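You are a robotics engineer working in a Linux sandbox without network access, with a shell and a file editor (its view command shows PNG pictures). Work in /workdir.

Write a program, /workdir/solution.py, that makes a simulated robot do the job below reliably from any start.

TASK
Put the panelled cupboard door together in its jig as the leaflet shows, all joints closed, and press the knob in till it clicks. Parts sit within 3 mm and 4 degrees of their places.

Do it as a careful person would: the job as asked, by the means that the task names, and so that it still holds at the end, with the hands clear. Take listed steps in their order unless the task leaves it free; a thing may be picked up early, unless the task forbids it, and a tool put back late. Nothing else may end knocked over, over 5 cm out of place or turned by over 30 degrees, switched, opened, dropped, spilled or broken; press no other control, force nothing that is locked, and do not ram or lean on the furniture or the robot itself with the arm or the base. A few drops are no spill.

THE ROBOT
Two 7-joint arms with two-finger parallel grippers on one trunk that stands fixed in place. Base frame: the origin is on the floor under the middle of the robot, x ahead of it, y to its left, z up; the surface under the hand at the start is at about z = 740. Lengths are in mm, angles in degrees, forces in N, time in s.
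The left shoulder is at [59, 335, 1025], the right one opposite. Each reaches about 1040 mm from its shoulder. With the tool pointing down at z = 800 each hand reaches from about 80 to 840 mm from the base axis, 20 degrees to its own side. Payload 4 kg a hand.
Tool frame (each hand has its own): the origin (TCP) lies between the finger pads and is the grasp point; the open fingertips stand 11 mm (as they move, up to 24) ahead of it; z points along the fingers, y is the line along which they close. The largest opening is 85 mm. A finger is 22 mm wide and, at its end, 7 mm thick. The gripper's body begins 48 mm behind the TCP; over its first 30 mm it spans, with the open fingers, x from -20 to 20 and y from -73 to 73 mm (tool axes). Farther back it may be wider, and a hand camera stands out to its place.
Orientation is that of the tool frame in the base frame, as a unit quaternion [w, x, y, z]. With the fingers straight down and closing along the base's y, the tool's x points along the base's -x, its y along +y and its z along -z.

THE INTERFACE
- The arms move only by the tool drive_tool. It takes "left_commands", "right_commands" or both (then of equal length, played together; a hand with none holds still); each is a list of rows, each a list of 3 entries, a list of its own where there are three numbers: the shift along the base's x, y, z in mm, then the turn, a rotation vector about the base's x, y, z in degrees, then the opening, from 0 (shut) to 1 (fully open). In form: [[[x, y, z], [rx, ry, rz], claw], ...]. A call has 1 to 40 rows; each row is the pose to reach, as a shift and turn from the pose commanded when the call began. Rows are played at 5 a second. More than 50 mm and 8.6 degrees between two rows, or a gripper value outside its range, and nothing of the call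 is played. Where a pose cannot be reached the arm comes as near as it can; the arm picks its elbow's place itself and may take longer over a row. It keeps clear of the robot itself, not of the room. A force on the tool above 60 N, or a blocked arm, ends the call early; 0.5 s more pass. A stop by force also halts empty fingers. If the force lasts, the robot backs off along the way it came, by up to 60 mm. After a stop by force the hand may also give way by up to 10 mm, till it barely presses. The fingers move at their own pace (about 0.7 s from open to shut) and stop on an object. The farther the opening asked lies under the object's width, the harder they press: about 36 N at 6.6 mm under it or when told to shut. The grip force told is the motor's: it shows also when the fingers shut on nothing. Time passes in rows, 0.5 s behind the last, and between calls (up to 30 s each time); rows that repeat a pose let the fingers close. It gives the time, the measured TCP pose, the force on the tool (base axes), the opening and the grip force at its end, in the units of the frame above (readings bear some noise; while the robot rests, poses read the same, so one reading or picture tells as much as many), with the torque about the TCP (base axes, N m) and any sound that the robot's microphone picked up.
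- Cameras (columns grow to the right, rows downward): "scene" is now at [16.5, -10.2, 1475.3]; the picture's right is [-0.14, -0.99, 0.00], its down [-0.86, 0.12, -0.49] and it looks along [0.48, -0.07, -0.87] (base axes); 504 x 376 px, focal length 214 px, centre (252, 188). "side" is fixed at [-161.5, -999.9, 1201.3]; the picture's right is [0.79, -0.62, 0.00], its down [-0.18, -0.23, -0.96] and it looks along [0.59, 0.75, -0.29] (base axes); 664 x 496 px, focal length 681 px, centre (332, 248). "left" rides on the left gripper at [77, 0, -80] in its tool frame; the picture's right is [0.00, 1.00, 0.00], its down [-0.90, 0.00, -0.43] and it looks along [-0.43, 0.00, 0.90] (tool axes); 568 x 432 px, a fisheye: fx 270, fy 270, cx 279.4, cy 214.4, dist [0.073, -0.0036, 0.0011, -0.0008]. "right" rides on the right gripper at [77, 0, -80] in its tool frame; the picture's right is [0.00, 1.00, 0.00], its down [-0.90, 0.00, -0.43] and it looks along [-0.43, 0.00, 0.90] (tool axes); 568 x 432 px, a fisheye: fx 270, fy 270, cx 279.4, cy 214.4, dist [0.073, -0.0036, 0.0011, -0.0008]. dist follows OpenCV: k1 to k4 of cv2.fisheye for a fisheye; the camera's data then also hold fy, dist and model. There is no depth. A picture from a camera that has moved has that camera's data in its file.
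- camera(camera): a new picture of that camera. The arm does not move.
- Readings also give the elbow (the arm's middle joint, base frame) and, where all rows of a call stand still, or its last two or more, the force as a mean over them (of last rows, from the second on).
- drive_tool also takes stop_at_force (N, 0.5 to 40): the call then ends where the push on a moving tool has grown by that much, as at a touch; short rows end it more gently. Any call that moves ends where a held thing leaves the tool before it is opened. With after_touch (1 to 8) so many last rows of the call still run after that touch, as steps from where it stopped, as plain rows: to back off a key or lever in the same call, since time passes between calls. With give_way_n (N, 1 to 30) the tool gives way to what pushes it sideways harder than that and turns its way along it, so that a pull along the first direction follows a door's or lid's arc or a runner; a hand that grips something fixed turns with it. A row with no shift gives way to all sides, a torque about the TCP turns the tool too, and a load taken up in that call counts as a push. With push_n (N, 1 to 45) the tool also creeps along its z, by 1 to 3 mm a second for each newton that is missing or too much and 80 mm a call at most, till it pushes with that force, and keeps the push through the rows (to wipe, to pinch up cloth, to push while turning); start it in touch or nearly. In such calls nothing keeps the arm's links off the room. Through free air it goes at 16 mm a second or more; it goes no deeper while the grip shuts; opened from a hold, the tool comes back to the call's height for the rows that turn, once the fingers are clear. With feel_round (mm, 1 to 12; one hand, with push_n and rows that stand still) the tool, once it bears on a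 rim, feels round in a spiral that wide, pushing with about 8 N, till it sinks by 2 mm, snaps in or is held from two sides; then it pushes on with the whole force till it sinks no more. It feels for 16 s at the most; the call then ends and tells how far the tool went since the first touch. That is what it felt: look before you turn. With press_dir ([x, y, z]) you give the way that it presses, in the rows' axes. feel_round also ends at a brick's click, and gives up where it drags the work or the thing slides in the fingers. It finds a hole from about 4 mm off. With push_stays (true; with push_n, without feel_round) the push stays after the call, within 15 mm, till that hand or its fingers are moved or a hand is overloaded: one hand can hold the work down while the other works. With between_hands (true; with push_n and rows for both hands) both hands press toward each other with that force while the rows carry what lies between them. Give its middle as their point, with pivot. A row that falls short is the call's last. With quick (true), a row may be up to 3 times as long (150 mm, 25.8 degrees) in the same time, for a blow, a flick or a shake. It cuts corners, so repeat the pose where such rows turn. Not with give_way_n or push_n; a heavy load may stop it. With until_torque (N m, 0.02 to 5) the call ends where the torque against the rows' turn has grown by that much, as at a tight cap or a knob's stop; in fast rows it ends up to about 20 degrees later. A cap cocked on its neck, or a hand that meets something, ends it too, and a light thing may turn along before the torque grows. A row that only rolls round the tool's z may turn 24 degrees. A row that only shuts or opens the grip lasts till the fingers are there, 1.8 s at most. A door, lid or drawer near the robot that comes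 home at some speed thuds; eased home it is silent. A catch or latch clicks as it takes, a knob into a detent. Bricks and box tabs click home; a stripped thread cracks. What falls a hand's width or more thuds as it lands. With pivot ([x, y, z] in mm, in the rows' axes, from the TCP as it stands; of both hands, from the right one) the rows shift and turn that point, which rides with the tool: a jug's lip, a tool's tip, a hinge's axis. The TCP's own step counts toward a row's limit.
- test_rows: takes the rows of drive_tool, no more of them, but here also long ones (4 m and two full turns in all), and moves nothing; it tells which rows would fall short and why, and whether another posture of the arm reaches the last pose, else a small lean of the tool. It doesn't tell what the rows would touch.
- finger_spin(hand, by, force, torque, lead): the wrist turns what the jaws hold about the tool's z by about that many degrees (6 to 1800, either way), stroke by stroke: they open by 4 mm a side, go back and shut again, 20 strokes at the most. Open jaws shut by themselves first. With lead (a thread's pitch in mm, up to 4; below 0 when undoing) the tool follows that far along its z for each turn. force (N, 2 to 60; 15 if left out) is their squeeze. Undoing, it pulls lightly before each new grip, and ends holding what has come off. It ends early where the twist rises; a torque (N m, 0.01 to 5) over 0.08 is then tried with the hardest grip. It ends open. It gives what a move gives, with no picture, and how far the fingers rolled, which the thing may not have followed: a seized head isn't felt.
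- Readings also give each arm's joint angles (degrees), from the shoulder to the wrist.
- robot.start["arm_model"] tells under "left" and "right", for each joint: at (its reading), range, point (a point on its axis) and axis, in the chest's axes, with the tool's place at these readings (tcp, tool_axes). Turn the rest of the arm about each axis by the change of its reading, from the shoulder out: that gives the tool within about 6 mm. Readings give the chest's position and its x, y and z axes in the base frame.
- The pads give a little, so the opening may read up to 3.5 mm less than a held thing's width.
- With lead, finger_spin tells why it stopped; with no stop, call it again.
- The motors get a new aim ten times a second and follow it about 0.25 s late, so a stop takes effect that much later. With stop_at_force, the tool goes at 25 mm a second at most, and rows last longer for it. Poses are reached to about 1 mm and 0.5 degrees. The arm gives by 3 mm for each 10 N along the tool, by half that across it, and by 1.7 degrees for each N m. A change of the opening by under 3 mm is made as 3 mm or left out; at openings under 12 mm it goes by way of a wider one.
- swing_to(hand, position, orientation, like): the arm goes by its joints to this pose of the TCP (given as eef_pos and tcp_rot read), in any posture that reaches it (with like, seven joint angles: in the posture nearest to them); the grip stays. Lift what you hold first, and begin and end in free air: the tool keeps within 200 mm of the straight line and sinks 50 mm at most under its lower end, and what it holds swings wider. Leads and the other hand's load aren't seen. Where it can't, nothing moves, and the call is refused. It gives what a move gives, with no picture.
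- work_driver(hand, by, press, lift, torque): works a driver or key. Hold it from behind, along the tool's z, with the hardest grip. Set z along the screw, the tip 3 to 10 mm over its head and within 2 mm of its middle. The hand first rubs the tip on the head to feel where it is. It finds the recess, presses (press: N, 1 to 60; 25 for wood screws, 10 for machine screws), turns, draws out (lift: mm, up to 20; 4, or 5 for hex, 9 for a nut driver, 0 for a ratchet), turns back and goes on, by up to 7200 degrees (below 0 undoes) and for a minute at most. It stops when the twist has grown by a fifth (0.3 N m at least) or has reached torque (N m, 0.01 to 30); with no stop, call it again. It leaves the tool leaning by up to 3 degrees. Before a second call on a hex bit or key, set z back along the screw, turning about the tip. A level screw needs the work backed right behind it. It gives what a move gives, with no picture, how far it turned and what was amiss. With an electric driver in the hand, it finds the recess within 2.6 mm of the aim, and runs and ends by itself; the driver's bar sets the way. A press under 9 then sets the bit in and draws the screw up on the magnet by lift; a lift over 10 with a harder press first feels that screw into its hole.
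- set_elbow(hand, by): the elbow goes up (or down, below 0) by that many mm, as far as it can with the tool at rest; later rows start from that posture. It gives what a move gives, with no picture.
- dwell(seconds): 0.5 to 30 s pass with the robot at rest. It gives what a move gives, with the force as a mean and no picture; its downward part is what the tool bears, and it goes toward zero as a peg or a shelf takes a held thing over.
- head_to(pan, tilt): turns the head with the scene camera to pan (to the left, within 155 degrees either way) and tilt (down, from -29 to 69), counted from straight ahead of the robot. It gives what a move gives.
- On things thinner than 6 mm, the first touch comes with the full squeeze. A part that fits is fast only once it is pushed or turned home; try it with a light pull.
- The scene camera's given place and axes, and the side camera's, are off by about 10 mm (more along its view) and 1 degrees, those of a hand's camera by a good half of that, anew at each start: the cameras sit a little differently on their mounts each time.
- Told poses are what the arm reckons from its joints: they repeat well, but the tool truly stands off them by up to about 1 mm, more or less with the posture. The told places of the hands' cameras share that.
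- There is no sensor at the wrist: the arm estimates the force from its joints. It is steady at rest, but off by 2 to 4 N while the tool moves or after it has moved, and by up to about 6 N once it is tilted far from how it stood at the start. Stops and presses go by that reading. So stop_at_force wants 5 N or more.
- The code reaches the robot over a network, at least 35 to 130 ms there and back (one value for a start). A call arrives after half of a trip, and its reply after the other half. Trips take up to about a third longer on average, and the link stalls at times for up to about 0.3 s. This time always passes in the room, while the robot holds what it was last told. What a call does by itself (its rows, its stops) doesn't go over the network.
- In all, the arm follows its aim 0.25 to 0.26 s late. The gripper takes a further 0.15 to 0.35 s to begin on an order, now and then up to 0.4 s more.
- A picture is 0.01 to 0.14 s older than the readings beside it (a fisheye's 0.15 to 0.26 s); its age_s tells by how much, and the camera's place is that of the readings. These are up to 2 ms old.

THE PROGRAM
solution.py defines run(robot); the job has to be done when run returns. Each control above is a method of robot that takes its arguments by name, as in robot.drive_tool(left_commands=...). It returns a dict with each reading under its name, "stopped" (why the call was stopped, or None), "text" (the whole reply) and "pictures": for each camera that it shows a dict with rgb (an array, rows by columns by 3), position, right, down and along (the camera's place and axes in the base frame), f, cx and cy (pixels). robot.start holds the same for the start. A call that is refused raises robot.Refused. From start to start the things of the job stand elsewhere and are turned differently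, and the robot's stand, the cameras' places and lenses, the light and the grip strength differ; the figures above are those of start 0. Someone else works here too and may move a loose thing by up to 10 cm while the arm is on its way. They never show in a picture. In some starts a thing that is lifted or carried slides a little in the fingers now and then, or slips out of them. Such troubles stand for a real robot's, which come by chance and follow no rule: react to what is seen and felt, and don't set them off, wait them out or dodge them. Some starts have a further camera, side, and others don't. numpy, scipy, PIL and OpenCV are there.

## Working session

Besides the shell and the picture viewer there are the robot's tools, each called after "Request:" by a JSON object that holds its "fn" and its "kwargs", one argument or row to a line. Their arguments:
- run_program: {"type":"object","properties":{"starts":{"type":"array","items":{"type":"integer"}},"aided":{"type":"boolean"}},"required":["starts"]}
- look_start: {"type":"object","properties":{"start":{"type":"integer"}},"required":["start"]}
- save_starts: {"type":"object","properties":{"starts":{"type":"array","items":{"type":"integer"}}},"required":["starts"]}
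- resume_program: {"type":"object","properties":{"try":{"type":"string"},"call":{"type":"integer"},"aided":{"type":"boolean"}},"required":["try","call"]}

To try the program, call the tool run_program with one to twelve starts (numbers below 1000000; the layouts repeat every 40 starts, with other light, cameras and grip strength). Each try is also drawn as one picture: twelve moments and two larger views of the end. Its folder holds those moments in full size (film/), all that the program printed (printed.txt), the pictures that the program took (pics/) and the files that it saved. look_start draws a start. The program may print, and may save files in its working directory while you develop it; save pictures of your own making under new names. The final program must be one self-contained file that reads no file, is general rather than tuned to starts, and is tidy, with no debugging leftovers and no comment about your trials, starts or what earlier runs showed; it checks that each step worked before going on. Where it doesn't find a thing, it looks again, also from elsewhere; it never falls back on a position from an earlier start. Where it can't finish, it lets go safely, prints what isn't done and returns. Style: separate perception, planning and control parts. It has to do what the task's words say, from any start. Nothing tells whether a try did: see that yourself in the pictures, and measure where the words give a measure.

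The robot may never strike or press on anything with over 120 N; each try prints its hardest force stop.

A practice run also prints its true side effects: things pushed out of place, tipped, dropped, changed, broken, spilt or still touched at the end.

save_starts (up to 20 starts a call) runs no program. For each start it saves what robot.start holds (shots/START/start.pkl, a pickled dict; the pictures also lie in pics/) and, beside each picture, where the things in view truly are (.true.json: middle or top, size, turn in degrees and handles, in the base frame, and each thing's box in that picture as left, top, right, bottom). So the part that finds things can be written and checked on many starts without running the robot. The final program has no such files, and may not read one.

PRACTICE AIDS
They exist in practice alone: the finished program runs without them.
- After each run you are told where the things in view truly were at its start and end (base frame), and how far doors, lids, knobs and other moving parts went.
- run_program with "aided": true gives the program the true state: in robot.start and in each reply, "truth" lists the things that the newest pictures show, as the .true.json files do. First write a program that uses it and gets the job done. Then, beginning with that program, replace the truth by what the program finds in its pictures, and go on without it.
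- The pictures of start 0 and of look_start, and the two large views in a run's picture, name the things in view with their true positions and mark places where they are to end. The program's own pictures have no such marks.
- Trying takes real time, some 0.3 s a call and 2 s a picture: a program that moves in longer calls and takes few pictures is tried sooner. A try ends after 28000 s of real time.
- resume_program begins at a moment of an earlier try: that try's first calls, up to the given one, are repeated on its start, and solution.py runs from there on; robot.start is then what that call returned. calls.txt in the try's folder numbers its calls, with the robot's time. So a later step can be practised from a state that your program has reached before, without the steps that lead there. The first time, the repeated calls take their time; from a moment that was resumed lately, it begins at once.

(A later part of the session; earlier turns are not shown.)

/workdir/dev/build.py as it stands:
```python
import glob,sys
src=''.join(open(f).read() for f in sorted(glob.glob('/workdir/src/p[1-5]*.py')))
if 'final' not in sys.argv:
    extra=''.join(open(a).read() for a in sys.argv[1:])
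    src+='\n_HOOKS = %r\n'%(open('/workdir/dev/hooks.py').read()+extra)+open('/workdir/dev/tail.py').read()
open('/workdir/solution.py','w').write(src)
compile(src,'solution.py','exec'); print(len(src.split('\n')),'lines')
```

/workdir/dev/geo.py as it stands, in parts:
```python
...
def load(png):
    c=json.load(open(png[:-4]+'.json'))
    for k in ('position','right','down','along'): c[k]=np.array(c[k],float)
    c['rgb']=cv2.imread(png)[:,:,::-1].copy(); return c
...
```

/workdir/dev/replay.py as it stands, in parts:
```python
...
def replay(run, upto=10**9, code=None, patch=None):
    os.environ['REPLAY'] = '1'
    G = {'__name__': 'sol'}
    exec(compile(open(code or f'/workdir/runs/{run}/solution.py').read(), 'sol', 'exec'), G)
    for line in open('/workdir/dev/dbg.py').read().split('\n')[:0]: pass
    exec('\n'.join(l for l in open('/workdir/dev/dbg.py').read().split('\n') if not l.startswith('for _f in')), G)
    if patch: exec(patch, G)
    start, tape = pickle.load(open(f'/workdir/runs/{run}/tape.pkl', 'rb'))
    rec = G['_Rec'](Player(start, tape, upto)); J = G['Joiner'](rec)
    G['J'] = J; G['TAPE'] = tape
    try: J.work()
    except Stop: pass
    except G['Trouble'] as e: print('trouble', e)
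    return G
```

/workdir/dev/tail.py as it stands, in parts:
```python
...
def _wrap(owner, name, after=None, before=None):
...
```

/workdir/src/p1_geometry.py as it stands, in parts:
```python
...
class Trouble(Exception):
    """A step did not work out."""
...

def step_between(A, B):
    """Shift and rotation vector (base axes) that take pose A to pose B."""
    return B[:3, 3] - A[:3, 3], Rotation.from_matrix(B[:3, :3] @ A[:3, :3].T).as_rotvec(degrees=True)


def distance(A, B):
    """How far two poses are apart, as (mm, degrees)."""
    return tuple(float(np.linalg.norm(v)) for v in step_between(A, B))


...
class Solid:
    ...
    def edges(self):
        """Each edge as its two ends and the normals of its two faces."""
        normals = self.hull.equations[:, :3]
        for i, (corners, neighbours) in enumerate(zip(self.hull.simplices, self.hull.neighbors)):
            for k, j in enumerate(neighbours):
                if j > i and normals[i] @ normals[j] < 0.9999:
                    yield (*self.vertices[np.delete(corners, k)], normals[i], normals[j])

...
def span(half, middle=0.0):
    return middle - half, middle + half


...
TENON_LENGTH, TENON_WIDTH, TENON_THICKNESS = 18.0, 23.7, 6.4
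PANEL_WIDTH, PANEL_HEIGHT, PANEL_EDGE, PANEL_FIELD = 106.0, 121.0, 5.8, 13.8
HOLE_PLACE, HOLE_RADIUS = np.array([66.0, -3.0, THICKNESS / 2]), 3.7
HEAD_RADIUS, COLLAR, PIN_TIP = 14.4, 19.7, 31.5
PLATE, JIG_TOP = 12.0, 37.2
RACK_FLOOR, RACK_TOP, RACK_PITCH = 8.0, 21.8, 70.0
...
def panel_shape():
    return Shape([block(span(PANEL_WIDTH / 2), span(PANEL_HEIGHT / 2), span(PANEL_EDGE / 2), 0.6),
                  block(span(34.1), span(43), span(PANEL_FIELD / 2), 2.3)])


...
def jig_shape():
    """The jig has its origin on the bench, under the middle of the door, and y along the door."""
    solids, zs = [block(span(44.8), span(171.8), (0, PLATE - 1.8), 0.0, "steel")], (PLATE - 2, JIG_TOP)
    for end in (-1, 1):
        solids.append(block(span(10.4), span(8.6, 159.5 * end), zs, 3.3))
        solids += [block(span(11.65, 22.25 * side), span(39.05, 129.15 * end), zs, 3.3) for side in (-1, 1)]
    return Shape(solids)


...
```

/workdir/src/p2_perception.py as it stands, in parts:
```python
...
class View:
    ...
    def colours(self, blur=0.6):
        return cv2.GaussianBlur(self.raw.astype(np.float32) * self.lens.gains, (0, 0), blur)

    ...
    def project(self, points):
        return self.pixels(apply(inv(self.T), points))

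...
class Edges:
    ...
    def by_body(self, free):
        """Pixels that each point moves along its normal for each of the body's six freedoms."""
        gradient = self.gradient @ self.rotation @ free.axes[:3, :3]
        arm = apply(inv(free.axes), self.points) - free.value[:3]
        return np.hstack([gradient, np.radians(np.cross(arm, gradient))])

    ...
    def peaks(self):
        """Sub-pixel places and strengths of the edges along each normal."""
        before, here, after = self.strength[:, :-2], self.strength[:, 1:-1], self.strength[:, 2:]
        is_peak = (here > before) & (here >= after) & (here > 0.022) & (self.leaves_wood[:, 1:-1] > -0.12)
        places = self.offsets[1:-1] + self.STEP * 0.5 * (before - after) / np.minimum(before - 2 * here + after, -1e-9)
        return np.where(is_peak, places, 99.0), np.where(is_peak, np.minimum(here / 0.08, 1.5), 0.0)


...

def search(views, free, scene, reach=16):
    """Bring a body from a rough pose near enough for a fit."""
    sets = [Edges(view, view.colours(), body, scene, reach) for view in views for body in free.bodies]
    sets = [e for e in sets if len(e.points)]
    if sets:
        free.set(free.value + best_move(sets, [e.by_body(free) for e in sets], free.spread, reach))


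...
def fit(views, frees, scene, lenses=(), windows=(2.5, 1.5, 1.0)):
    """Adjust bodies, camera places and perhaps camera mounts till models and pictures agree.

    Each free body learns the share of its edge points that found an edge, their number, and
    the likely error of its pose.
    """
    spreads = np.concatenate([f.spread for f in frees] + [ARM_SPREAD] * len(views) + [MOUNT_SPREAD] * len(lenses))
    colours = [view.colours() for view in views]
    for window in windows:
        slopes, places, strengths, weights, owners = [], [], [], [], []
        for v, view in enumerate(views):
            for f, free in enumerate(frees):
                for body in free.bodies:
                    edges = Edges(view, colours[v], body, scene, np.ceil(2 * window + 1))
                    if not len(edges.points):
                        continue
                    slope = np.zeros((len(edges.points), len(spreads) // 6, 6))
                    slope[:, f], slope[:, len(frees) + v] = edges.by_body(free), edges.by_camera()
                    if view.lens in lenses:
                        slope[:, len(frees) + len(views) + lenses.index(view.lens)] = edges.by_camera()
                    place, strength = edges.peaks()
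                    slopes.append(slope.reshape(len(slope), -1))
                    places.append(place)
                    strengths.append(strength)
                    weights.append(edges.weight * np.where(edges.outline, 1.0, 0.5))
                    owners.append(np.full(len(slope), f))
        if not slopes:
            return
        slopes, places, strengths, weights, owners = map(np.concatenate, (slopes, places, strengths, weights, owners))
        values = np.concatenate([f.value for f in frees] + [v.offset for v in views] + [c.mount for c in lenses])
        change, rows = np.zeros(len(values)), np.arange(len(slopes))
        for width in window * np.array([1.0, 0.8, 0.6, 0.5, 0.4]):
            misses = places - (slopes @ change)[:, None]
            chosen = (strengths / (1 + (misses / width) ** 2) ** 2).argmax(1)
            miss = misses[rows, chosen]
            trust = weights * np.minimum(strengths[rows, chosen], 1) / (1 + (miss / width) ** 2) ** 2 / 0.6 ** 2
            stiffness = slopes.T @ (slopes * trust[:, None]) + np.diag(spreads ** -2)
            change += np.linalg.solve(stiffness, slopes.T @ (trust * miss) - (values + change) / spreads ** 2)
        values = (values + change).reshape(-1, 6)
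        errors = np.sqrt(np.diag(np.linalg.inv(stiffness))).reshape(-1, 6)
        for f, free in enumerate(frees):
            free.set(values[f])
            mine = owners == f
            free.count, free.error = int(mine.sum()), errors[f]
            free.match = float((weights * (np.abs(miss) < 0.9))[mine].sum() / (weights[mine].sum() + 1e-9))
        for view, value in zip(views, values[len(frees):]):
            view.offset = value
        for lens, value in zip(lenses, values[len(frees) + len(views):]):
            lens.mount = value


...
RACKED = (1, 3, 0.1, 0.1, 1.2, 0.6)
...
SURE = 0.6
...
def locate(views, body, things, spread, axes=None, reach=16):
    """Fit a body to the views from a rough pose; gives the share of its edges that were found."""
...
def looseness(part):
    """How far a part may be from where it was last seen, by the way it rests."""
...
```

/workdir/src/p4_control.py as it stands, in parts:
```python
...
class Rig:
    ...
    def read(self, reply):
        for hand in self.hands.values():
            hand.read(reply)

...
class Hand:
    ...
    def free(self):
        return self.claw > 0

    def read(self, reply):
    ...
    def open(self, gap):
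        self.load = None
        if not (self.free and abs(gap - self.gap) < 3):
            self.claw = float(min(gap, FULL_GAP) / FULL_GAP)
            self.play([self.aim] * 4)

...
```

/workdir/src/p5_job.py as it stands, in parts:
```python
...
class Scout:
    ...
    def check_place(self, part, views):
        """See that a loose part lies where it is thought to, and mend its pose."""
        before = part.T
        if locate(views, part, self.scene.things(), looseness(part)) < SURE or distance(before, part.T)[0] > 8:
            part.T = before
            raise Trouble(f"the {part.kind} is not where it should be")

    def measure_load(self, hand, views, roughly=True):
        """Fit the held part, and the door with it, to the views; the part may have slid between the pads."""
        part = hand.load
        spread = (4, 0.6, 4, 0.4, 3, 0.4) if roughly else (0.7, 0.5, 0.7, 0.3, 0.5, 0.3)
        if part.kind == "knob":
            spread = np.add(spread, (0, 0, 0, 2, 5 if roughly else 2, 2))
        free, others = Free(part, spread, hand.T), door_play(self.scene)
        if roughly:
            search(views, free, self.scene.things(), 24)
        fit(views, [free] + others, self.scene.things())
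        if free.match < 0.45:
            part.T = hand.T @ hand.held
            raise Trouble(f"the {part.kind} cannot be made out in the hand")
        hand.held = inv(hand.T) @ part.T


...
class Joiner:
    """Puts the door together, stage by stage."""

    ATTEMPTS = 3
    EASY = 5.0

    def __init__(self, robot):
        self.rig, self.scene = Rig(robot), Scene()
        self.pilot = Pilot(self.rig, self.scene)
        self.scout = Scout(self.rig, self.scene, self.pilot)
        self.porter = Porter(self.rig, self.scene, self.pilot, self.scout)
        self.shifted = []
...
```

View /tmp/o.png

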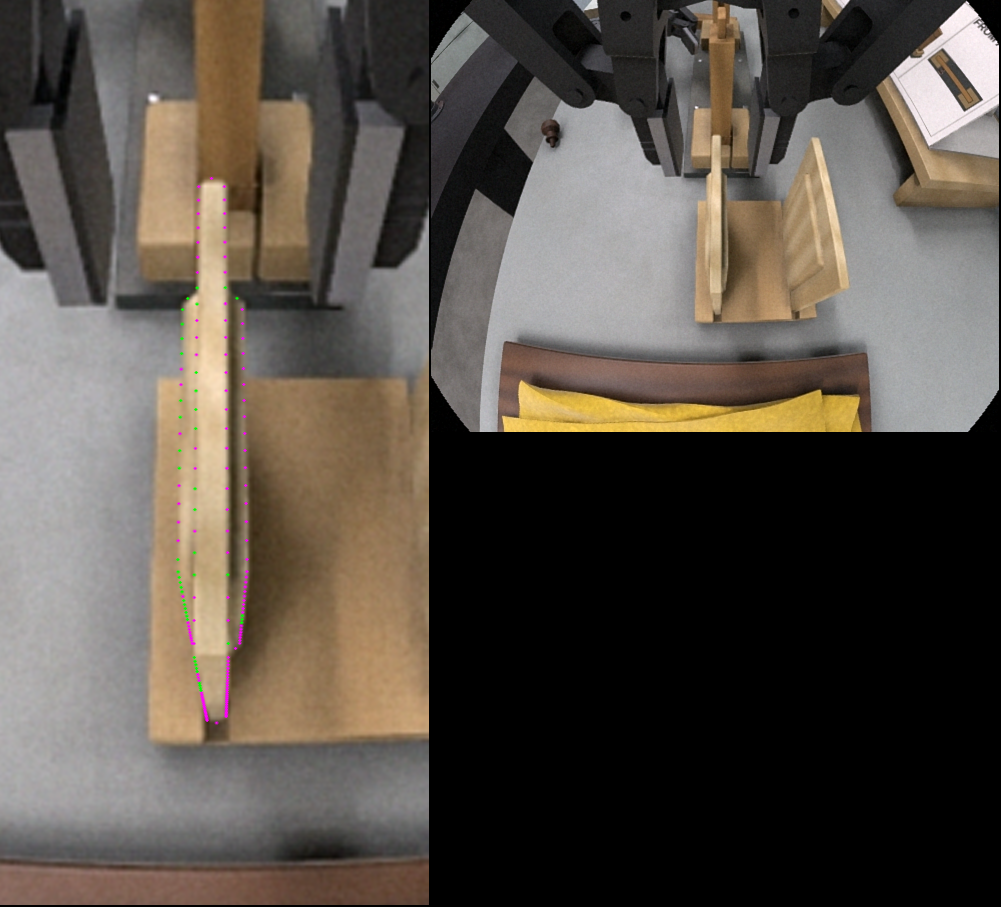

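```bash
cd /workdir && python - <<'E'
import re
def sub(f,a,b,n=1):
    s=open(f).read(); assert s.count(a)>=1,(f,a); open(f,'w').write(s.replace(a,b) if n==0 else s.replace(a,b,n))
g='src/p1_geometry.py'; p='src/p2_perception.py'; j='src/p5_job.py'
sub(g,"106.0, 121.0, 5.8, 13.8","106.0, 121.0, 5.6, 13.8")
sub(g,"span(PANEL_EDGE / 2), 0.6)","span(PANEL_EDGE / 2))")
sub(g,"PLATE, JIG_TOP = 12.0, 37.2","PLATE, JIG_TOP = 11.4, 37.2")
sub(g,"(0, PLATE - 1.8), 0.0, \"steel\")], (PLATE - 2, JIG_TOP)","(0, PLATE - 1.2), 0.0, \"steel\")], (PLATE - 1.4, JIG_TOP)")
sub(p,"""        slopes, places, strengths, weights, owners = [], [], [], [], []
""","""        slopes, places, strengths, weights, owners, scales = [], [], [], [], [], []
""")
sub(p,"""                    owners.append(np.full(len(slope), f))
""","""                    owners.append(np.full(len(slope), f))
                    scales.append(np.linalg.norm(edges.gradient, axis=1))
""")
sub(p,"""        slopes, places, strengths, weights, owners = map(np.concatenate, (slopes, places, strengths, weights, owners))
""","""        slopes, places, strengths, weights, owners, scales = map(
            np.concatenate, (slopes, places, strengths, weights, owners, scales))
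""")
sub(p,"""            free.match = float((weights * (np.abs(miss) < 0.9))[mine].sum() / (weights[mine].sum() + 1e-9))
""","""            free.match = float((weights * (np.abs(miss) < np.maximum(0.9, 0.6 * scales)))[mine].sum()
                               / (weights[mine].sum() + 1e-9))
""")
E
cat > /tmp/a.py <<'E'
import sys; sys.path.insert(0,'dev')
from replay import replay
import pickle, numpy as np
for run,n in (('011_start0',345),('011_start5',345)):
    G=replay(run,n,patch="""
SV=[]
_wrap(Scout,'check_place',before=lambda me,p,v: SV.append((p,p.T.copy(),v,me.scene.things(p))))
""")
    H={}
    exec(open('dev/dbg.py').read(),H)
    for p,T,v,things in G['SV']:
        if p.kind!='panel': continue
        v0=v[0]; w=H['View'].__new__(H['View']); w.__dict__.update(v0.__dict__)
        for reach in (0,16):
            w.offset=np.zeros(6)
            b=H['Body']('panel',T.copy())
            m=H['locate']([w],b,things+[b],H['RACKED'],reach=reach)
            print(run,reach,round(m,2),H['step_between'](T,b.T))
E
python /tmp/a.py
```

```text
Looking again, since the panel is not where it should be.
Looking again, since the panel is not where it should be.
trouble the panel is not where it should be
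011_start0 0 0.37 (array([-0.33,  0.07,  0.  ]), array([-0.  ,  0.42, -0.32]))
011_start0 16 0.44 (array([-1.16,  1.31,  0.  ]), array([-0.  , -0.23, -0.35]))
011_start0 0 0.59 (array([ 0.26, -0.62, -0.  ]), array([-0.  , -0.23,  0.16]))
011_start0 16 0.61 (array([ 0.29, -0.66, -0.  ]), array([-0.  , -0.26,  0.17]))
011_start0 0 0.48 (array([ 0.09, -0.76, -0.  ]), array([-0.  , -0.04,  0.26]))
011_start0 16 0.48 (array([ 0.11, -0.73, -0.  ]), array([ 0.  , -0.06,  0.25]))Traceback (most recent call last):
  File "/tmp/a.py", line 5, in <module>
        G=replay(run,n,patch="""
          ~~~~~~^^^^^^^^^^^^^^^^
    SV=[]
    ^^^^^
    _wrap(Scout,'check_place',before=lambda me,p,v: SV.append((p,p.T.copy(),v,me.scene.things(p))))
    ^^^^^^^^^^^^^^^^^^^^^^^^^^^^^^^^^^^^^^^^^^^^^^^^^^^^^^^^^^^^^^^^^^^^^^^^^^^^^^^^^^^^^^^^^^^^^^^
    """)
    ^^^^
  File "/workdir/dev/replay.py", line 25, in replay
    try: J.work()
         ~~~~~~^^
  File "sol", line 2148, in work
  File "sol", line 2179, in advance
  File "sol", line 2286, in new
  File "sol", line 2217, in install
  File "sol", line 2286, in new
  File "sol", line 1963, in take
  File "sol", line 1955, in reach_for
  File "sol", line 1760, in travel
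  File "sol", line 2286, in new
  File "sol", line 1739, in try_travel
  File "sol", line 1753, in fly
  File "sol", line 2286, in new
  File "sol", line 1687, in swing
  File "sol", line 1655, in move
  File "sol", line 1576, in call
  File "sol", line 2269, in f
  File "/workdir/dev/replay.py", line 11, in f
    if nm != name: raise RuntimeError(f'tape diverged at {s.n}: {nm} vs {name}')
                   ^^^^^^^^^^^^^^^^^^^^^^^^^^^^^^^^^^^^^^^^^^^^^^^^^^^^^^^^^^^^^
RuntimeError: tape diverged at 101: test_rows vs swing_to
```

```bash
cd /workdir && cat > /tmp/a.py <<'E'
import sys; sys.path.insert(0,'dev')
from replay import replay
import pickle, numpy as np, cv2
G=replay('011_start0',345,patch="""
SV=[]
_wrap(Scout,'check_place',before=lambda me,p,v: SV.append((p,p.T.copy(),v,me.scene.things(p))))
""")
H={}
exec(open('dev/dbg.py').read(),H)
ims=[]
for p,T,v,things in G['SV']:
    if p.kind!='panel': continue
    v0=v[0]; w=H['View'].__new__(H['View']); w.__dict__.update(v0.__dict__)
    w.offset=np.zeros(6)
    b=H['Body']('panel',T.copy())
    m=H['locate']([w],b,things+[b],H['RACKED'],reach=0)
    ims+=[H['overlay'](w,[b],things+[b],sc=5,pad=12)]
    e=H['Edges'](w,w.colours(),b,things+[b],3)
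    print(m,len(e.points), (np.abs(e.peaks()[0]).min(1)>50).mean())
    # profile across top edge
    zs=np.arange(-9,9.1,0.5)
    for x in (-20,20):
        P=H['apply'](b.T,np.array([(x,60.5*np.sign(b.T[2,1]),z) for z in zs]))
        print(H['lookup'](w.colours(0.3),w.project(P)).mean(1).round().astype(int).tolist())
H['sheet']('/tmp/o.png',ims)
E
python /tmp/a.py
```

```text
Looking again, since the panel is not where it should be.
Looking again, since the panel is not where it should be.
trouble the panel is not where it should be
0.36892838892379715 186 0.3064516129032258
[34, 36, 36, 36, 36, 35, 35, 35, 37, 38, 43, 54, 77, 108, 129, 139, 142, 143, 142, 141, 140, 139, 137, 131, 123, 110, 89, 64, 45, 37, 35, 37, 38, 37, 38, 38, 39]
[50, 49, 45, 41, 44, 59, 77, 79, 69, 50, 33, 38, 75, 112, 132, 136, 137, 137, 135, 133, 136, 137, 134, 130, 122, 124, 125, 126, 125, 120, 114, 109, 107, 103, 103, 104, 106]
0.5900507338914969 144 0.1527777777777778
[102, 103, 101, 102, 103, 104, 103, 96, 81, 65, 56, 64, 94, 122, 131, 134, 135, 135, 135, 132, 130, 132, 134, 126, 112, 100, 87, 73, 62, 56, 52, 50, 50, 49, 48, 41, 29]
[45, 43, 41, 42, 49, 64, 73, 66, 55, 44, 42, 57, 86, 112, 120, 118, 116, 114, 114, 114, 115, 117, 116, 115, 120, 123, 116, 107, 98, 86, 71, 71, 71, 72, 71, 69, 69]
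0.4755021526741918 185 0.2972972972972973
[108, 110, 108, 107, 108, 111, 110, 103, 88, 71, 63, 69, 98, 129, 141, 142, 141, 142, 144, 141, 137, 138, 143, 139, 120, 104, 86, 69, 61, 54, 52, 51, 51, 49, 49, 47, 40]
[47, 48, 47, 46, 50, 59, 74, 69, 58, 49, 47, 60, 87, 115, 125, 125, 124, 121, 120, 120, 120, 124, 123, 121, 125, 127, 119, 110, 103, 91, 77, 80, 76, 75, 73, 70, 68]
```

View /tmp/o.png

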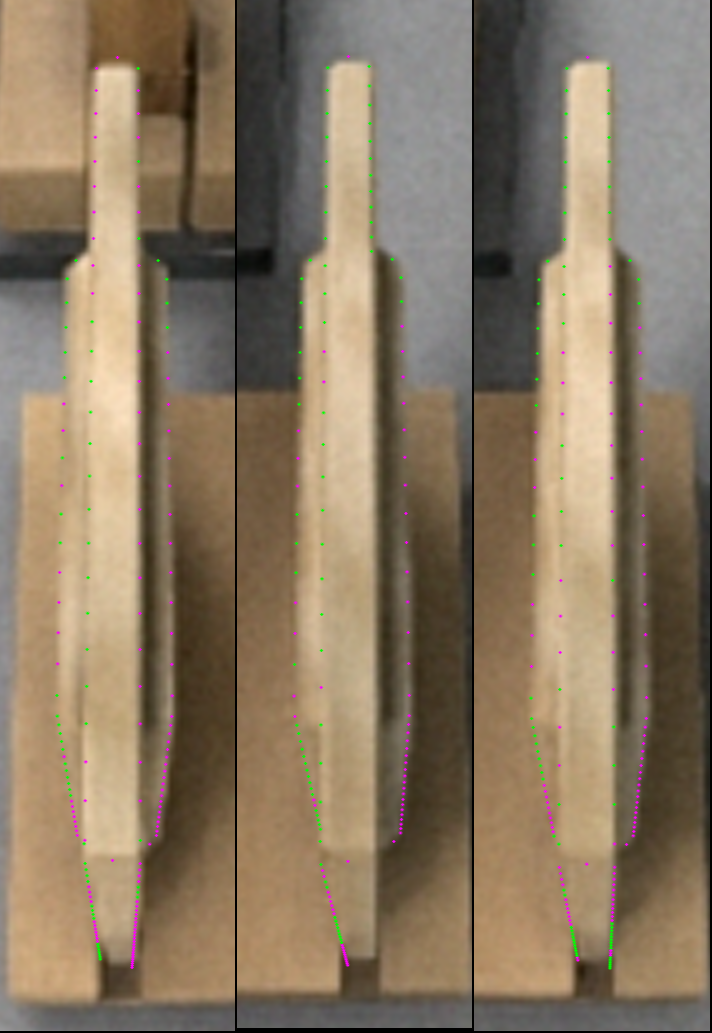

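```bash
cd /workdir && cat > dev/ed.py <<'E'
def sub(f,a,b,n=1):
    f={'g':'p1_geometry','p':'p2_perception','n':'p3_planning','c':'p4_control','j':'p5_job'}[f]; f=f'/workdir/src/{f}.py'
    s=open(f).read(); assert s.count(a)>=1,(f,a); open(f,'w').write(s.replace(a,b) if n==0 else s.replace(a,b,n))
E
python - <<'E'
exec(open('/workdir/dev/ed.py').read())
sub('g',"106.0, 121.0, 5.6, 13.8","106.0, 121.0, 6.0, 13.8")
sub('j',"""        before = part.T
        if locate(views, part, self.scene.things(), looseness(part)) < SURE or distance(before, part.T)[0] > 8:
            part.T = before
            raise Trouble(f"the {part.kind} is not where it should be")
""","""        before, racked = part.T, looseness(part) is RACKED
        match = locate(views, part, self.scene.things(), looseness(part), reach=0 if racked else 16)
        found = match > (0.25 if racked else SURE) and distance(before, part.T)[0] < 8
        if racked or not found:
            part.T = before
        if not found:
            raise Trouble(f"the {part.kind} is not where it should be")
""")
sub('j',"""            search(views, free, self.scene.things(), 24)
""","""            search(views, free, self.scene.things(), 24, np.array([1, part.kind == "knob"] * 3)[[0, 1, 2, 3, 4, 5]] * 0 + ((1,) * 6 if part.kind == "knob" else (1, 0.1, 1, 0.1, 1, 0.1)))
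""")
sub('p',"def search(views, free, scene, reach=16):","def search(views, free, scene, reach=16, scale=1.0):")
sub('p',"[e.by_body(free) for e in sets], free.spread, reach))","[e.by_body(free) for e in sets], free.spread * scale, reach))")
sub('j',"if free.match < 0.45:","if free.match < 0.3:")
sub('j',"ATTEMPTS = 3","ATTEMPTS = 2")
E
python dev/build.py
```

```text
2312 lines
```

Request:
{"fn": "run_program", "kwargs": {
  "starts": [0,40,12,13]
}}

```text
start 0: the program ran to its end; ended at 476 s after 254 calls; force stops 0; side effects: none; picture: runs/012_start0/film.png
truly, at the start (base frame, mm): plain oak stile middle [618.0, 327.0, 750.0], turned -4.0 degrees; drilled oak stile middle [503.0, 204.0, 750.0], turned -16.0 degrees; oak end rail middle [449.0, -24.0, 750.0], turned -102.0 degrees; oak end rail middle [471.0, -351.0, 750.0], turned 112.0 degrees; oak double grooved rail middle [466.0, -152.0, 750.0], turned -149.0 degrees; raised ash panel middle [613.0, -315.0, 808.0], turned -90.0 degrees; raised ash panel middle [683.0, -315.0, 808.0], turned -90.0 degrees; turned walnut knob middle [373.0, -135.0, 751.0], turned -102.0 degrees; yellow duster middle [573.0, -497.0, 765.0], its own corners [[450.0, -554.0, 761.0], [402.0, -488.0, 761.0], [698.0, -437.0, 774.0], [745.0, -509.0, 761.0]], 37% lying open; polished walnut board middle [573.0, -497.0, 750.0], turned -90.0 degrees
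truly, at the end (base frame, mm): plain oak stile middle [618.0, -39.0, 770.0], turned -90.0 degrees; drilled oak stile middle [600.0, 187.0, 750.0], turned -16.0 degrees; oak end rail middle [450.0, -24.0, 750.0], turned -102.0 degrees; oak end rail middle [471.0, -351.0, 750.0], turned 112.0 degrees; oak double grooved rail middle [618.0, -39.0, 843.0], turned 90.0 degrees; raised ash panel middle [613.0, -315.0, 808.0], turned -90.0 degrees; raised ash panel middle [683.0, -315.0, 808.0], turned -90.0 degrees; turned walnut knob middle [373.0, -135.0, 751.0], turned -102.0 degrees; yellow duster middle [573.0, -497.0, 765.0], its own corners [[450.0, -554.0, 761.0], [402.0, -488.0, 761.0], [698.0, -437.0, 774.0], [745.0, -509.0, 761.0]], 37% lying open; polished walnut board middle [573.0, -497.0, 750.0], turned -90.0 degrees
Looking again, since the middle rail slipped out of the right hand.
Giving up, since the end rail slipped out of the left hand.
Not done: right rail, left rail, right panel, left panel, top stile, knob.

start 40: the program ran to its end; ended at 767 s after 440 calls; force stops 0; side effects: pd panel is still touched; picture: runs/012_start40/film.png
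truly, at the start (base frame, mm): plain oak stile middle [618.0, 327.0, 750.0], turned -4.0 degrees; drilled oak stile middle [503.0, 204.0, 750.0], turned -16.0 degrees; oak end rail middle [449.0, -24.0, 750.0], turned -102.0 degrees; oak end rail middle [471.0, -351.0, 750.0], turned 112.0 degrees; oak double grooved rail middle [466.0, -152.0, 750.0], turned -149.0 degrees; raised ash panel middle [613.0, -315.0, 808.0], turned -90.0 degrees; raised ash panel middle [683.0, -315.0, 808.0], turned -90.0 degrees; turned walnut knob middle [373.0, -135.0, 751.0], turned -102.0 degrees; yellow duster middle [573.0, -497.0, 765.0], its own corners [[450.0, -554.0, 761.0], [402.0, -488.0, 761.0], [698.0, -437.0, 774.0], [745.0, -509.0, 761.0]], 37% lying open; polished walnut board middle [573.0, -497.0, 750.0], turned -90.0 degrees
truly, at the end (base frame, mm): plain oak stile middle [618.0, -40.0, 771.0], turned -90.0 degrees; drilled oak stile middle [503.0, 204.0, 750.0], turned -16.0 degrees; oak end rail middle [605.0, 92.0, 845.0], turned -90.0 degrees; oak end rail middle [608.0, -172.0, 844.0], turned 90.0 degrees; oak double grooved rail middle [606.0, -40.0, 845.0], turned -90.0 degrees; raised ash panel middle [607.0, -107.0, 843.0], turned -90.0 degrees; raised ash panel middle [596.0, 26.0, 895.0], turned 91.0 degrees; turned walnut knob middle [373.0, -135.0, 751.0], turned -102.0 degrees; yellow duster middle [573.0, -497.0, 765.0], its own corners [[450.0, -554.0, 761.0], [402.0, -488.0, 761.0], [698.0, -437.0, 774.0], [745.0, -509.0, 761.0]], 37% lying open; leaflet middle [937.0, -10.0, 953.0], turned -90.0 degrees; polished walnut board middle [573.0, -497.0, 750.0], turned -90.0 degrees
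Looking again, since the left panel does not sit in its place.
Giving up, since the left hand did not get through (it fell short).
The hands could not be cleared, since the left hand did not get through (stopped in row 1 (left hand): the arm was blocked; the commanded pose is now the measured one).
Not done: left panel, top stile, knob.

start 12: the program ran to its end; ended at 441 s after 291 calls; force stops 0; side effects: none; picture: runs/012_start12/film.png
truly, at the start (base frame, mm): plain oak stile middle [523.0, 378.0, 750.0], turned -9.0 degrees; drilled oak stile middle [538.0, 239.0, 750.0], turned -24.0 degrees; oak end rail middle [377.0, -32.0, 750.0], turned 146.0 degrees; oak end rail middle [433.0, -301.0, 750.0], turned -91.0 degrees; oak double grooved rail middle [425.0, -188.0, 750.0], turned -104.0 degrees; raised ash panel middle [563.0, -265.0, 808.0], turned -90.0 degrees; raised ash panel middle [633.0, -265.0, 808.0], turned -90.0 degrees; turned walnut knob middle [713.0, -10.0, 751.0], turned 114.0 degrees; yellow duster middle [523.0, -447.0, 765.0], its own corners [[400.0, -504.0, 761.0], [352.0, -438.0, 761.0], [648.0, -387.0, 774.0], [695.0, -459.0, 761.0]], 37% lying open; polished walnut board middle [523.0, -447.0, 750.0], turned -90.0 degrees; leaflet middle [887.0, 40.0, 953.0], turned -90.0 degrees
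truly, at the end (base frame, mm): plain oak stile middle [568.0, 11.0, 770.0], turned 90.0 degrees; drilled oak stile middle [538.0, 239.0, 750.0], turned -24.0 degrees; oak end rail middle [428.0, -45.0, 750.0], turned -180.0 degrees; oak end rail middle [433.0, -301.0, 750.0], turned -91.0 degrees; oak double grooved rail middle [568.0, 11.0, 843.0], turned -90.0 degrees; raised ash panel middle [563.0, -265.0, 808.0], turned -90.0 degrees; raised ash panel middle [633.0, -265.0, 808.0], turned -90.0 degrees; turned walnut knob middle [713.0, -10.0, 751.0], turned 114.0 degrees; yellow duster middle [523.0, -447.0, 765.0], its own corners [[400.0, -504.0, 761.0], [352.0, -438.0, 761.0], [648.0, -387.0, 774.0], [695.0, -459.0, 761.0]], 37% lying open; polished walnut board middle [523.0, -447.0, 750.0], turned -90.0 degrees
Looking again, since the left hand finds no way to [ 552. -122.  889.].
Giving up, since the left hand finds no way to [ 552. -122.  913.].
Not done: right rail, left rail, right panel, left panel, top stile, knob.

start 13: the program ran to its end; ended at 553 s after 356 calls; force stops 0; side effects: pd panel is still touched; picture: runs/012_start13/film.png
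truly, at the start (base frame, mm): plain oak stile middle [650.0, 293.0, 750.0], turned 178.0 degrees; drilled oak stile middle [808.0, 174.0, 750.0], turned 169.0 degrees; oak end rail middle [570.0, -207.0, 750.0], turned 95.0 degrees; oak end rail middle [573.0, -335.0, 750.0], turned -87.0 degrees; oak double grooved rail middle [554.0, -267.0, 750.0], turned -88.0 degrees; raised ash panel middle [713.0, -315.0, 808.0], turned -90.0 degrees; raised ash panel middle [783.0, -315.0, 808.0], turned -90.0 degrees; turned walnut knob middle [623.0, -94.0, 751.0], turned -115.0 degrees; yellow duster middle [673.0, -497.0, 765.0], its own corners [[550.0, -554.0, 761.0], [502.0, -489.0, 761.0], [798.0, -437.0, 774.0], [845.0, -509.0, 761.0]], 37% lying open; polished walnut board middle [673.0, -497.0, 750.0], turned -90.0 degrees
truly, at the end (base frame, mm): plain oak stile middle [718.0, -40.0, 770.0], turned 90.0 degrees; drilled oak stile middle [808.0, 174.0, 750.0], turned 169.0 degrees; oak end rail middle [719.0, 92.0, 843.0], turned -91.0 degrees; oak end rail middle [718.0, -173.0, 843.0], turned 90.0 degrees; oak double grooved rail middle [718.0, -40.0, 843.0], turned 90.0 degrees; raised ash panel middle [718.0, -108.0, 842.0], turned -90.0 degrees; raised ash panel middle [415.0, -495.0, 1017.0], turned -45.0 degrees; turned walnut knob middle [623.0, -94.0, 751.0], turned -115.0 degrees; yellow duster middle [673.0, -497.0, 765.0], its own corners [[550.0, -554.0, 761.0], [502.0, -489.0, 761.0], [798.0, -437.0, 774.0], [845.0, -509.0, 761.0]], 37% lying open; polished walnut board middle [673.0, -497.0, 750.0], turned -90.0 degrees
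Looking again, since the right hand did not get through (stopped in row 2 (right hand): the arm was blocked; the commanded pose is now the measured one).
Giving up, since the right hand did not get through (stopped in row 2 (right hand): the arm was blocked; the commanded pose is now the measured one).
Not done: left panel, top stile, knob.
```

```bash
cd /workdir; grep -v "stock\|groove\|clutter\|post" runs/012_start0/log.txt | cut -c1-210 | tail -32; echo; grep -v "stock\|groove\|clutter" runs/012_start40/log.txt | cut -c1-230 | sed -n '/INSTALL right panel/,$p' | head -70
```

```text
[163] TROUBLE swing_to was refused: it found no way there; nothing moved (last fit 0.99 132)
[164] REFUSED swing_to it found no way there; nothing moved
[164] TROUBLE swing_to was refused: it found no way there; nothing moved (last fit 0.99 132)
[166] REFUSED swing_to it found no way there; nothing moved
[166] TROUBLE swing_to was refused: it found no way there; nothing moved (last fit 0.99 132)
[166]   no way right [ 708.  107. 1132.] [602. -40. 889.] [ 0.7   0.   -0.71]
[167]   STOPPED: stopped (right hand): the held thing left the tool; the commanded pose is now the measured one
[167]   SOUND ['heard: thud']
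[167] TROUBLE the middle rail slipped out of the right hand (last fit 0.99 132)
[190]   no way left [ 696.  363. 1006.] [ 685.   93. 1011.] [ 0.21  0.   -0.98]
[196] INSTALL middle rail 0.0
[196] TAKE middle rail [746.95  68.45 750.  ] -1 cost 0.0 toolz [ 0.31  0.64 -0.71]
[197]   no way right [ 400. -480. 1050.] [745.  64. 831.] [ 0.31  0.64 -0.71]
[202]   place [ 0.22  0.14 -0.  ] [ 0.   -0.   -0.07] match 0.99 132
[204]   feel right (10,) False went [ -0.4   0.2 -34.3] left [ 0.06  0.02 -0.07] F [0.4 1.1 2.1]
[206]   taken option 0 gap 35.8 [  7.  66. -26.  65. -26.  24.  75.]
[220]   load 2 moved(tool) [0.7  0.18 0.83] [-0.16 -0.12 -0.09] match 0.99 154 err [0.35 0.25 0.32] cam [0.4, 0.7] rest [0.95, 0.97]
[224]   load 2 moved(tool) [-0.11 -0.32 -0.14] [ 0.04 -0.16 -0.02] match 0.98 147 err [0.26 0.23 0.27] cam [0.4, 0.7] rest [0.94, 0.97]
[226]   feel right (8,) False went [  0.2   0.4 -21.6] left [-0.   -0.76 -5.52] F [ 0.9 -0.5  8.6]
[226]   short -0.48
[227]   feel right (18,) False went [-0.1  0.  -0.1] left [ 0.1  -0.76 -8.42] F [-0.2 -1.4 12.8]
[227]   short -0.58
[232] CONFIRMED middle rail [ 0.03  0.73 -1.07] [-0.02 -0.14 -0.02] 0.93 308
[232] INSTALL left rail 0.3
[232] TAKE end rail [448.87 -24.8  750.  ] 1 cost 0.2 toolz [-0.49  0.1  -0.87]
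[233]   no way left [582.  77. 850.] [447. -24. 832.] [-0.49  0.1  -0.87]
[245]   place [-0.5   1.06 -0.  ] [-0.    0.   -0.03] match 1.00 132
[247]   feel left (10,) False went [  0.1  -0.6 -34.3] left [-0.19  0.29  0.23] F [1.4 0.2 1. ]
[249]   taken option 0 gap 33.3 [ 27.  66. -23.  51.   7.  92. 148.]
[250]   STOPPED: stopped (left hand): the held thing left the tool; the commanded pose is now the measured one
[250] TROUBLE the end rail slipped out of the left hand (last fit 1.00 132)
[254] cpu 23 clock [475.6] pics 52

[291] INSTALL right panel 0.0
[291] TAKE panel [ 613.84 -313.38  808.47] -1 cost 0.0 toolz [-0. -0. -1.]
[297]   place [0. 0. 0.] [0. 0. 0.] match 0.40 188
[299]   feel right (10,) False went [ -0.3  -0.1 -50.1] left [0.36 0.13 0.45] F [ 0.  -0.6  1.9]
[301]   taken option 0 gap 14.0 [ -13.   43.  -27.   75.   20.   67. -106.]
[301]   no way right [ 614. -313.  901.] [ 619. -106. 1043.] [-0.   -0.01 -1.  ]
[319]   post [-0.48  0.71  0.52] [-0.51  0.72  0.47]
[319]   load 2 moved(tool) [-0.31 -0.6  -0.69] [-0.38 -1.08 -0.  ] match 0.65 226 err [0.37 0.26 0.25] cam [0.8, 0.5] rest [0.93, 0.97, 0.95, 0.82, 0.93]
[323]   load 2 moved(tool) [ 1.34 -0.25 -0.82] [ 0.    0.3  -0.53] match 0.75 235 err [0.3  0.24 0.26] cam [1.0, 0.7] rest [0.86, 0.98, 0.95, 0.63, 0.97]
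[327]   load 2 moved(tool) [ 0.86 -0.46  0.16] [-0.06 -0.04 -0.41] match 0.64 229 err [0.27 0.24 0.27] cam [0.8, 0.5] rest [0.9, 0.97, 0.93, 0.67, 0.96]
[329]   feel right (8,) True went [  -0.7    1.  -131. ] left [  0.38  -0.25 -11.77] F [ 1.3 -0.1  1.6]
[329]   short 5.77
[330]   feel right (18,) False went [ 0.7 -0.8 -4.1] left [ -0.32   0.55 -10.67] F [-2.2 -3.  19.1]
[330]   short 1.67
[335]   load 2 moved(tool) [ 0.67 -0.3  -0.  ] [-0.16 -1.11 -0.13] match 0.67 226 err [0.29 0.25 0.27] cam [0.9, 0.5] rest [0.92, 0.91, 0.93, 0.59, 0.96]
[339]   load 2 moved(tool) [ 0.23 -0.11  0.31] [-0.06  0.03 -0.04] match 0.68 227 err [0.27 0.24 0.27] cam [0.8, 0.4] rest [0.89, 0.87, 0.87, 0.7, 0.96]
[341]   feel right (8,) True went [  -0.3    0.  -132.3] left [  0.72   0.07 -10.1 ] F [ 1.6 -0.2 -0.1]
[341]   short 4.10
[342]   feel right (18,) False went [ 1.1 -0.4 -3. ] left [ -0.38   0.47 -10.1 ] F [-2.2 -1.3 15.1]
[342]   short 1.10
[347] CONFIRMED right panel [-0.83  0.23 -0.33] [-0.02  0.45 -0.17] 0.77 150
[347] INSTALL left panel 0.1
[347] TAKE panel [ 683.06 -313.21  808.45] -1 cost 0.0 toolz [ 0.01 -0.21 -0.98]
[354]   place [0. 0. 0.] [0. 0. 0.] match 0.42 141
[356]   feel right (10,) False went [  0.1  -0.2 -50.4] left [0.19 0.3  0.6 ] F [0.9 0.7 1.9]
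[358]   taken option 0 gap 14.0 [ -1.  53. -23.  55.  30.  79.  69.]
[358]   no way right [ 682. -308.  901.] [ 619.   22. 1042.] [-0.    0.21 -0.98]
[374]   post [-0.58  0.69  0.44] [-0.51  0.72  0.47]
[374]   load 2 moved(tool) [-4.63 -0.62  0.76] [0.38 0.01 0.51] match 0.62 318 err [0.31 0.25 0.21] cam [0.7, 0.8] rest [0.97, 0.96, 0.92, 0.97, 0.96, 0.6]
[378]   load 2 moved(tool) [-0.05 -0.38  0.05] [0.12 0.04 0.16] match 0.58 328 err [0.29 0.23 0.2 ] cam [0.8, 0.8] rest [0.94, 0.94, 0.9, 0.96, 0.97, 0.39]
[380]   feel right (8,) True went [-0.5  0.6 -2.4] left [  -0.02   -0.54 -140.52] F [ 0.8  1.1 -0.6]
[380]   short 134.52
[380]   short 134.52
[385]   load 2 moved(tool) [ 0.48 -0.71  0.34] [0.22 2.42 0.58] match 0.64 322 err [0.31 0.24 0.2 ] cam [1.1, 1.0] rest [0.94, 0.95, 0.93, 0.96, 0.97, 0.26]
[389]   load 2 moved(tool) [ 0.43 -0.83  0.27] [-0.02  0.19  0.18] match 0.54 323 err [0.28 0.23 0.19] cam [0.3, 0.5] rest [0.94, 0.96, 0.95, 0.95, 0.95, 0.43]
[391]   feel right (8,) False went [   1.1    0.9 -137.3] left [-0.53 -0.3  -5.49] F [ 0.9 -1.   9.4]
[391]   short -0.51
[392]   feel right (18,) False went [ 0.4  0.1 -0.2] left [-0.93 -0.4  -8.29] F [-1.7 -2.6 14.5]
[392]   short -0.71
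[397] TROUBLE the left panel does not sit in its place (last fit 0.61 133)
[427] INSTALL left panel 0.0
[427] TAKE panel [616.27  26.54 841.81] 1 cost 0.0 toolz [-0.02 -0.2  -0.98]
[432]   place [0. 0. 0.] [0. 0. 0.] match 0.52 89
[434]   feel left (10,) False went [ -0.8   0.3 -50.1] left [-0.11 -0.11  0.47] F [-1.3  0.5 -0.1]
[436]   taken option 0 gap 14.0 [  13.   49.  -23.   57.    6.   72. -120.]
[438] TROUBLE the left hand did not get through (it fell short) (last fit 0.52 89)
[440]   STOPPED: stopped in row 1 (left hand): the arm was blocked; the commanded pose is now the measured one
[440] TROUBLE the left hand did not get through (stopped in row 1 (left hand): the arm was blocked; the commanded pose is now the measured one) (last fit 0.52 89)
[440] cpu 37 clock [766.7] pics 91
```

View /workdir/runs/012_start40/film.png

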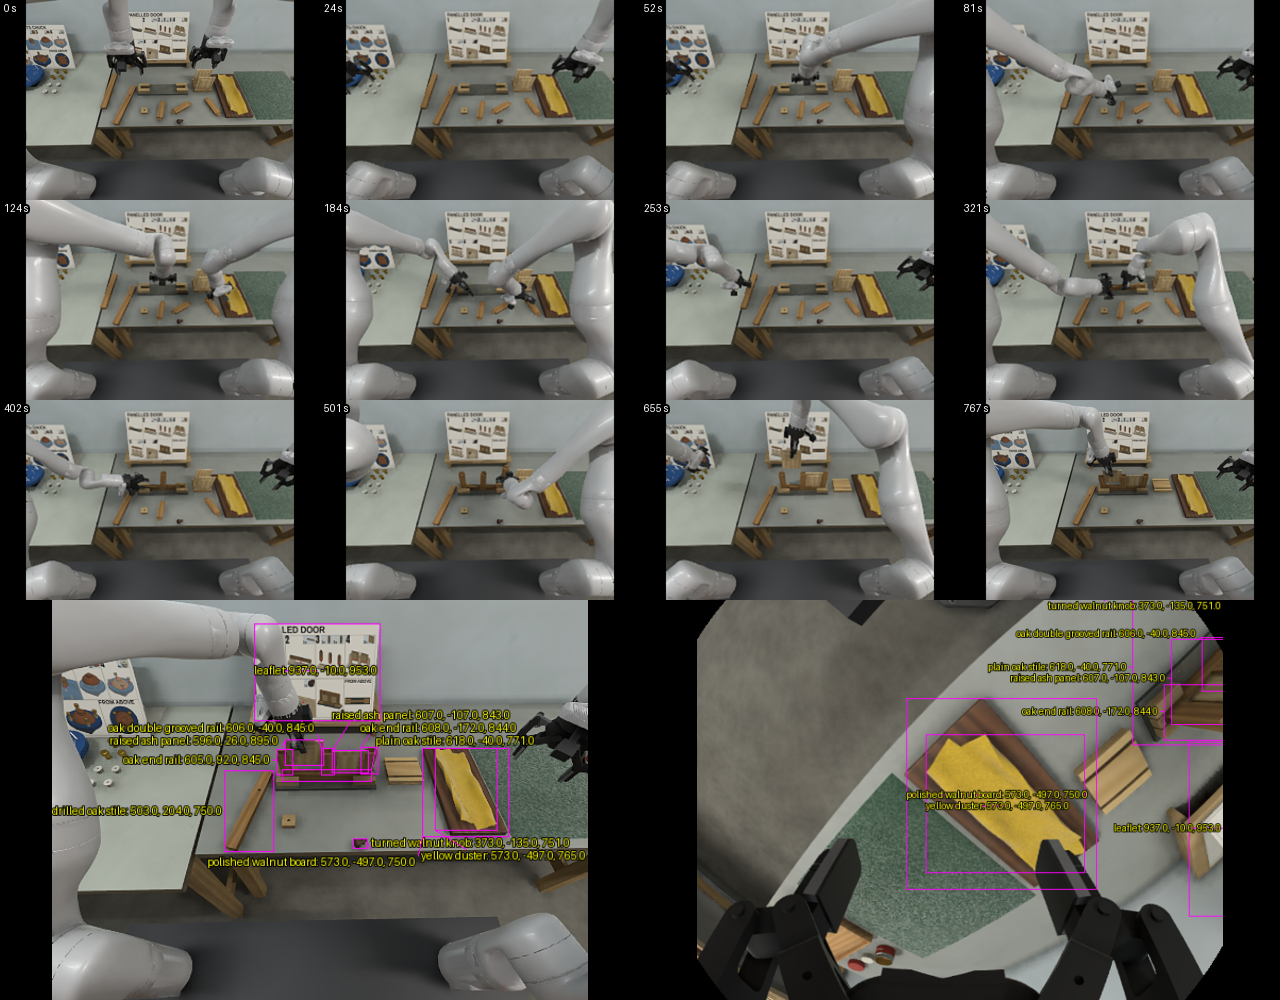

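```bash
cd /workdir && grep -v "stock\|groove\|clutter\|post\|TROUBLE swing" runs/012_start0/log.txt | cut -c1-170 | sed -n '/INSTALL middle/,/slipped/p' | head -24;  python - <<'E'
import pickle, numpy as np
np.set_printoptions(precision=0,suppress=True,linewidth=200)
s,t=pickle.load(open('runs/012_start0/tape.pkl','rb'))
def show(a,b,h):
  for i in range(a-1,b):
    n,k,r=t[i]
    if isinstance(r,dict) and 'clock' in r: print(i+1,n,k.get('hand',''),r['clock'],r[h+'_finger_gap'],r[h+'_finger_force'],np.array(r[h+'_eef_pos']),np.array(r[h+'_joint angles']),np.array(k.get('like',[])),(r['stopped'] or '')[:40])
    else: print(i+1,n,k.get('hand',''),np.array(k.get('position',[])),np.array(k.get('like',[])),r[1][:30] if isinstance(r,tuple) else '')
show(148,167,'right'); show(246,251,'left')
print(t[249][2]['text'][:300])
E
```

```text
[147] INSTALL middle rail 0.0
[147] TAKE middle rail [ 465.44 -152.05  750.  ] -1 cost 0.0 toolz [-0.36  0.61 -0.71]
[155]   place [-0.19  0.43 -0.  ] [-0.    0.    0.11] match 0.99 132
[157]   feel right (10,) False went [  0.1  -0.8 -33.9] left [0.14 0.11 0.13] F [-3.2  1.3  0.2]
[159]   taken option 0 gap 35.8 [  7.  54.  14.  91. 132. -76. -25.]
[159]   no way right [ 467. -156.  801.] [602. -40. 889.] [ 0.7   0.   -0.71]
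[162] REFUSED swing_to it found no way there; nothing moved
[163] REFUSED swing_to it found no way there; nothing moved
[164] REFUSED swing_to it found no way there; nothing moved
[166] REFUSED swing_to it found no way there; nothing moved
[166]   no way right [ 708.  107. 1132.] [602. -40. 889.] [ 0.7   0.   -0.71]
[167]   STOPPED: stopped (right hand): the held thing left the tool; the commanded pose is now the measured one
[167]   SOUND ['heard: thud']
[167] TROUBLE the middle rail slipped out of the right hand (last fit 0.99 132)
[196] INSTALL middle rail 0.0
[196] TAKE middle rail [746.95  68.45 750.  ] -1 cost 0.0 toolz [ 0.31  0.64 -0.71]
[197]   no way right [ 400. -480. 1050.] [745.  64. 831.] [ 0.31  0.64 -0.71]
[202]   place [ 0.22  0.14 -0.  ] [ 0.   -0.   -0.07] match 0.99 132
[204]   feel right (10,) False went [ -0.4   0.2 -34.3] left [ 0.06  0.02 -0.07] F [0.4 1.1 2.1]
[206]   taken option 0 gap 35.8 [  7.  66. -26.  65. -26.  24.  75.]
[220]   load 2 moved(tool) [0.7  0.18 0.83] [-0.16 -0.12 -0.09] match 0.99 154 err [0.35 0.25 0.32] cam [0.4, 0.7] rest [0.95, 0.97]
[224]   load 2 moved(tool) [-0.11 -0.32 -0.14] [ 0.04 -0.16 -0.02] match 0.98 147 err [0.26 0.23 0.27] cam [0.4, 0.7] rest [0.94, 0.97]
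[226]   feel right (8,) False went [  0.2   0.4 -21.6] left [-0.   -0.76 -5.52] F [ 0.9 -0.5  8.6]
[226]   short -0.48
148 drive_tool  291.9 52.5 0.0 [617. -57. 829.] [ 24.  50.  12.  75. 146. -54.  94.] [] 
149 test_rows  [] [] 
150 drive_tool  292.8 52.5 0.1 [617. -57. 854.] [ 24.  48.  13.  74. 147. -57.  92.] [] 
151 swing_to right 295.8 52.5 0.1 [ 527. -106.  845.] [ 16.  46.  12.  84. 141. -68.  48.] [ 15.  46.  10.  84. 142. -67.  47.] 
152 swing_to right 300.4 52.5 0.0 [ 468. -157.  831.] [  7.  51.  14.  91. 133. -78. -27.] [  7.  51.  13.  91. 133. -77. -28.] 
153 test_rows  [] [] 
154 dwell  301.5 52.5 0.0 [ 468. -156.  831.] [  7.  51.  14.  91. 133. -78. -27.] [] 
155 camera  [] [] 
156 drive_tool  302.6 52.5 0.1 [ 467. -155.  800.] [  6.  54.  14.  91. 132. -76. -25.] [] 
157 drive_tool  305.0 52.5 0.1 [ 468. -156.  766.] [  6.  58.  13.  91. 131. -73. -22.] [] 
158 drive_tool  307.1 35.8 35.7 [ 468. -156.  767.] [  6.  58.  13.  91. 131. -73. -22.] [] 
159 drive_tool  308.1 35.8 36.2 [ 467. -156.  801.] [  7.  54.  14.  91. 132. -76. -25.] [] 
160 swing_to left 321.2 35.8 35.7 [ 467. -156.  800.] [  7.  54.  14.  91. 132. -76. -25.] [-73.  16. -64.  96.  15.  77. 141.] 
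161 swing_to right 323.0 35.8 35.5 [538. -21. 858.] [ 17.  45.   6.  90. 127. -56. -13.] [ 16.  45.   5.  90. 128. -56. -13.] 
162 swing_to right [602. -40. 914.] [ 20.  38. -33. 106.  93.  47.  64.] it found no way there; nothing
163 swing_to right [602. -40. 914.] [ 36.  34.  -9. 106.  86.  33.  64.] it found no way there; nothing
164 swing_to right [675. -15. 943.] [ 12.  42. -37.  98. 103.  37.  53.] it found no way there; nothing
165 swing_to right 333.9 35.8 36.0 [ 708.  107. 1132.] [ 18.  42. -15.  98.  20. -51. -64.] [ 19.  41. -13.  98.  20. -52. -64.] 
166 swing_to right [602. -40. 914.] [  20.   38.  -33.  106.  -87.  -47. -116.] it found no way there; nothing
167 swing_to right 336.5 0.0 28.8 [ 749.   25. 1109.] [  3.  40. -27.  97.  20. -35. -49.] [-37.  26. -45.  97.  17.  26.  59.] stopped (right hand): the held thing lef
246 drive_tool  460.8 52.5 0.0 [447. -23. 802.] [ 27.  66. -23.  51.   6.  92. 149.] [] 
247 drive_tool  463.2 52.5 0.0 [447. -24. 768.] [ 27.  69. -22.  51.   7.  88. 149.] [] 
248 drive_tool  465.1 35.8 35.0 [447. -24. 768.] [ 27.  69. -22.  51.   7.  88. 149.] [] 
249 drive_tool  466.1 33.3 1.2 [447. -23. 802.] [ 27.  66. -23.  51.   7.  92. 148.] [] 
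250 swing_to left 467.4 0.0 29.5 [447. -23. 802.] [ 27.  67. -23.  51.   7.  92. 148.] [ 34.  49. -19.  74.  39.  85. 120.] stopped (left hand): the held thing left
251 drive_tool  469.4 30.1 0.0 [447. -23. 802.] [ 27.  67. -23.  51.   7.  92. 148.] [] 
clock: 467.4
left_eef_pos: [447.1, -23.0, 801.9]
left_tcp_rot: [-0.257, 0.1, 0.961, 0.028]
left_contact_force: [0.3, 0.8, 1.0]
left_torque: [0.0, 0.12, 0.03]
left_finger_gap: 0.0
left_finger_force: 29.5
left_joint angles: [27.2, 66.6, -23.1, 50.9, 6.6, 91.5, 148.5]
left_elbow: [404.9, 159.0, 1194.1]
```

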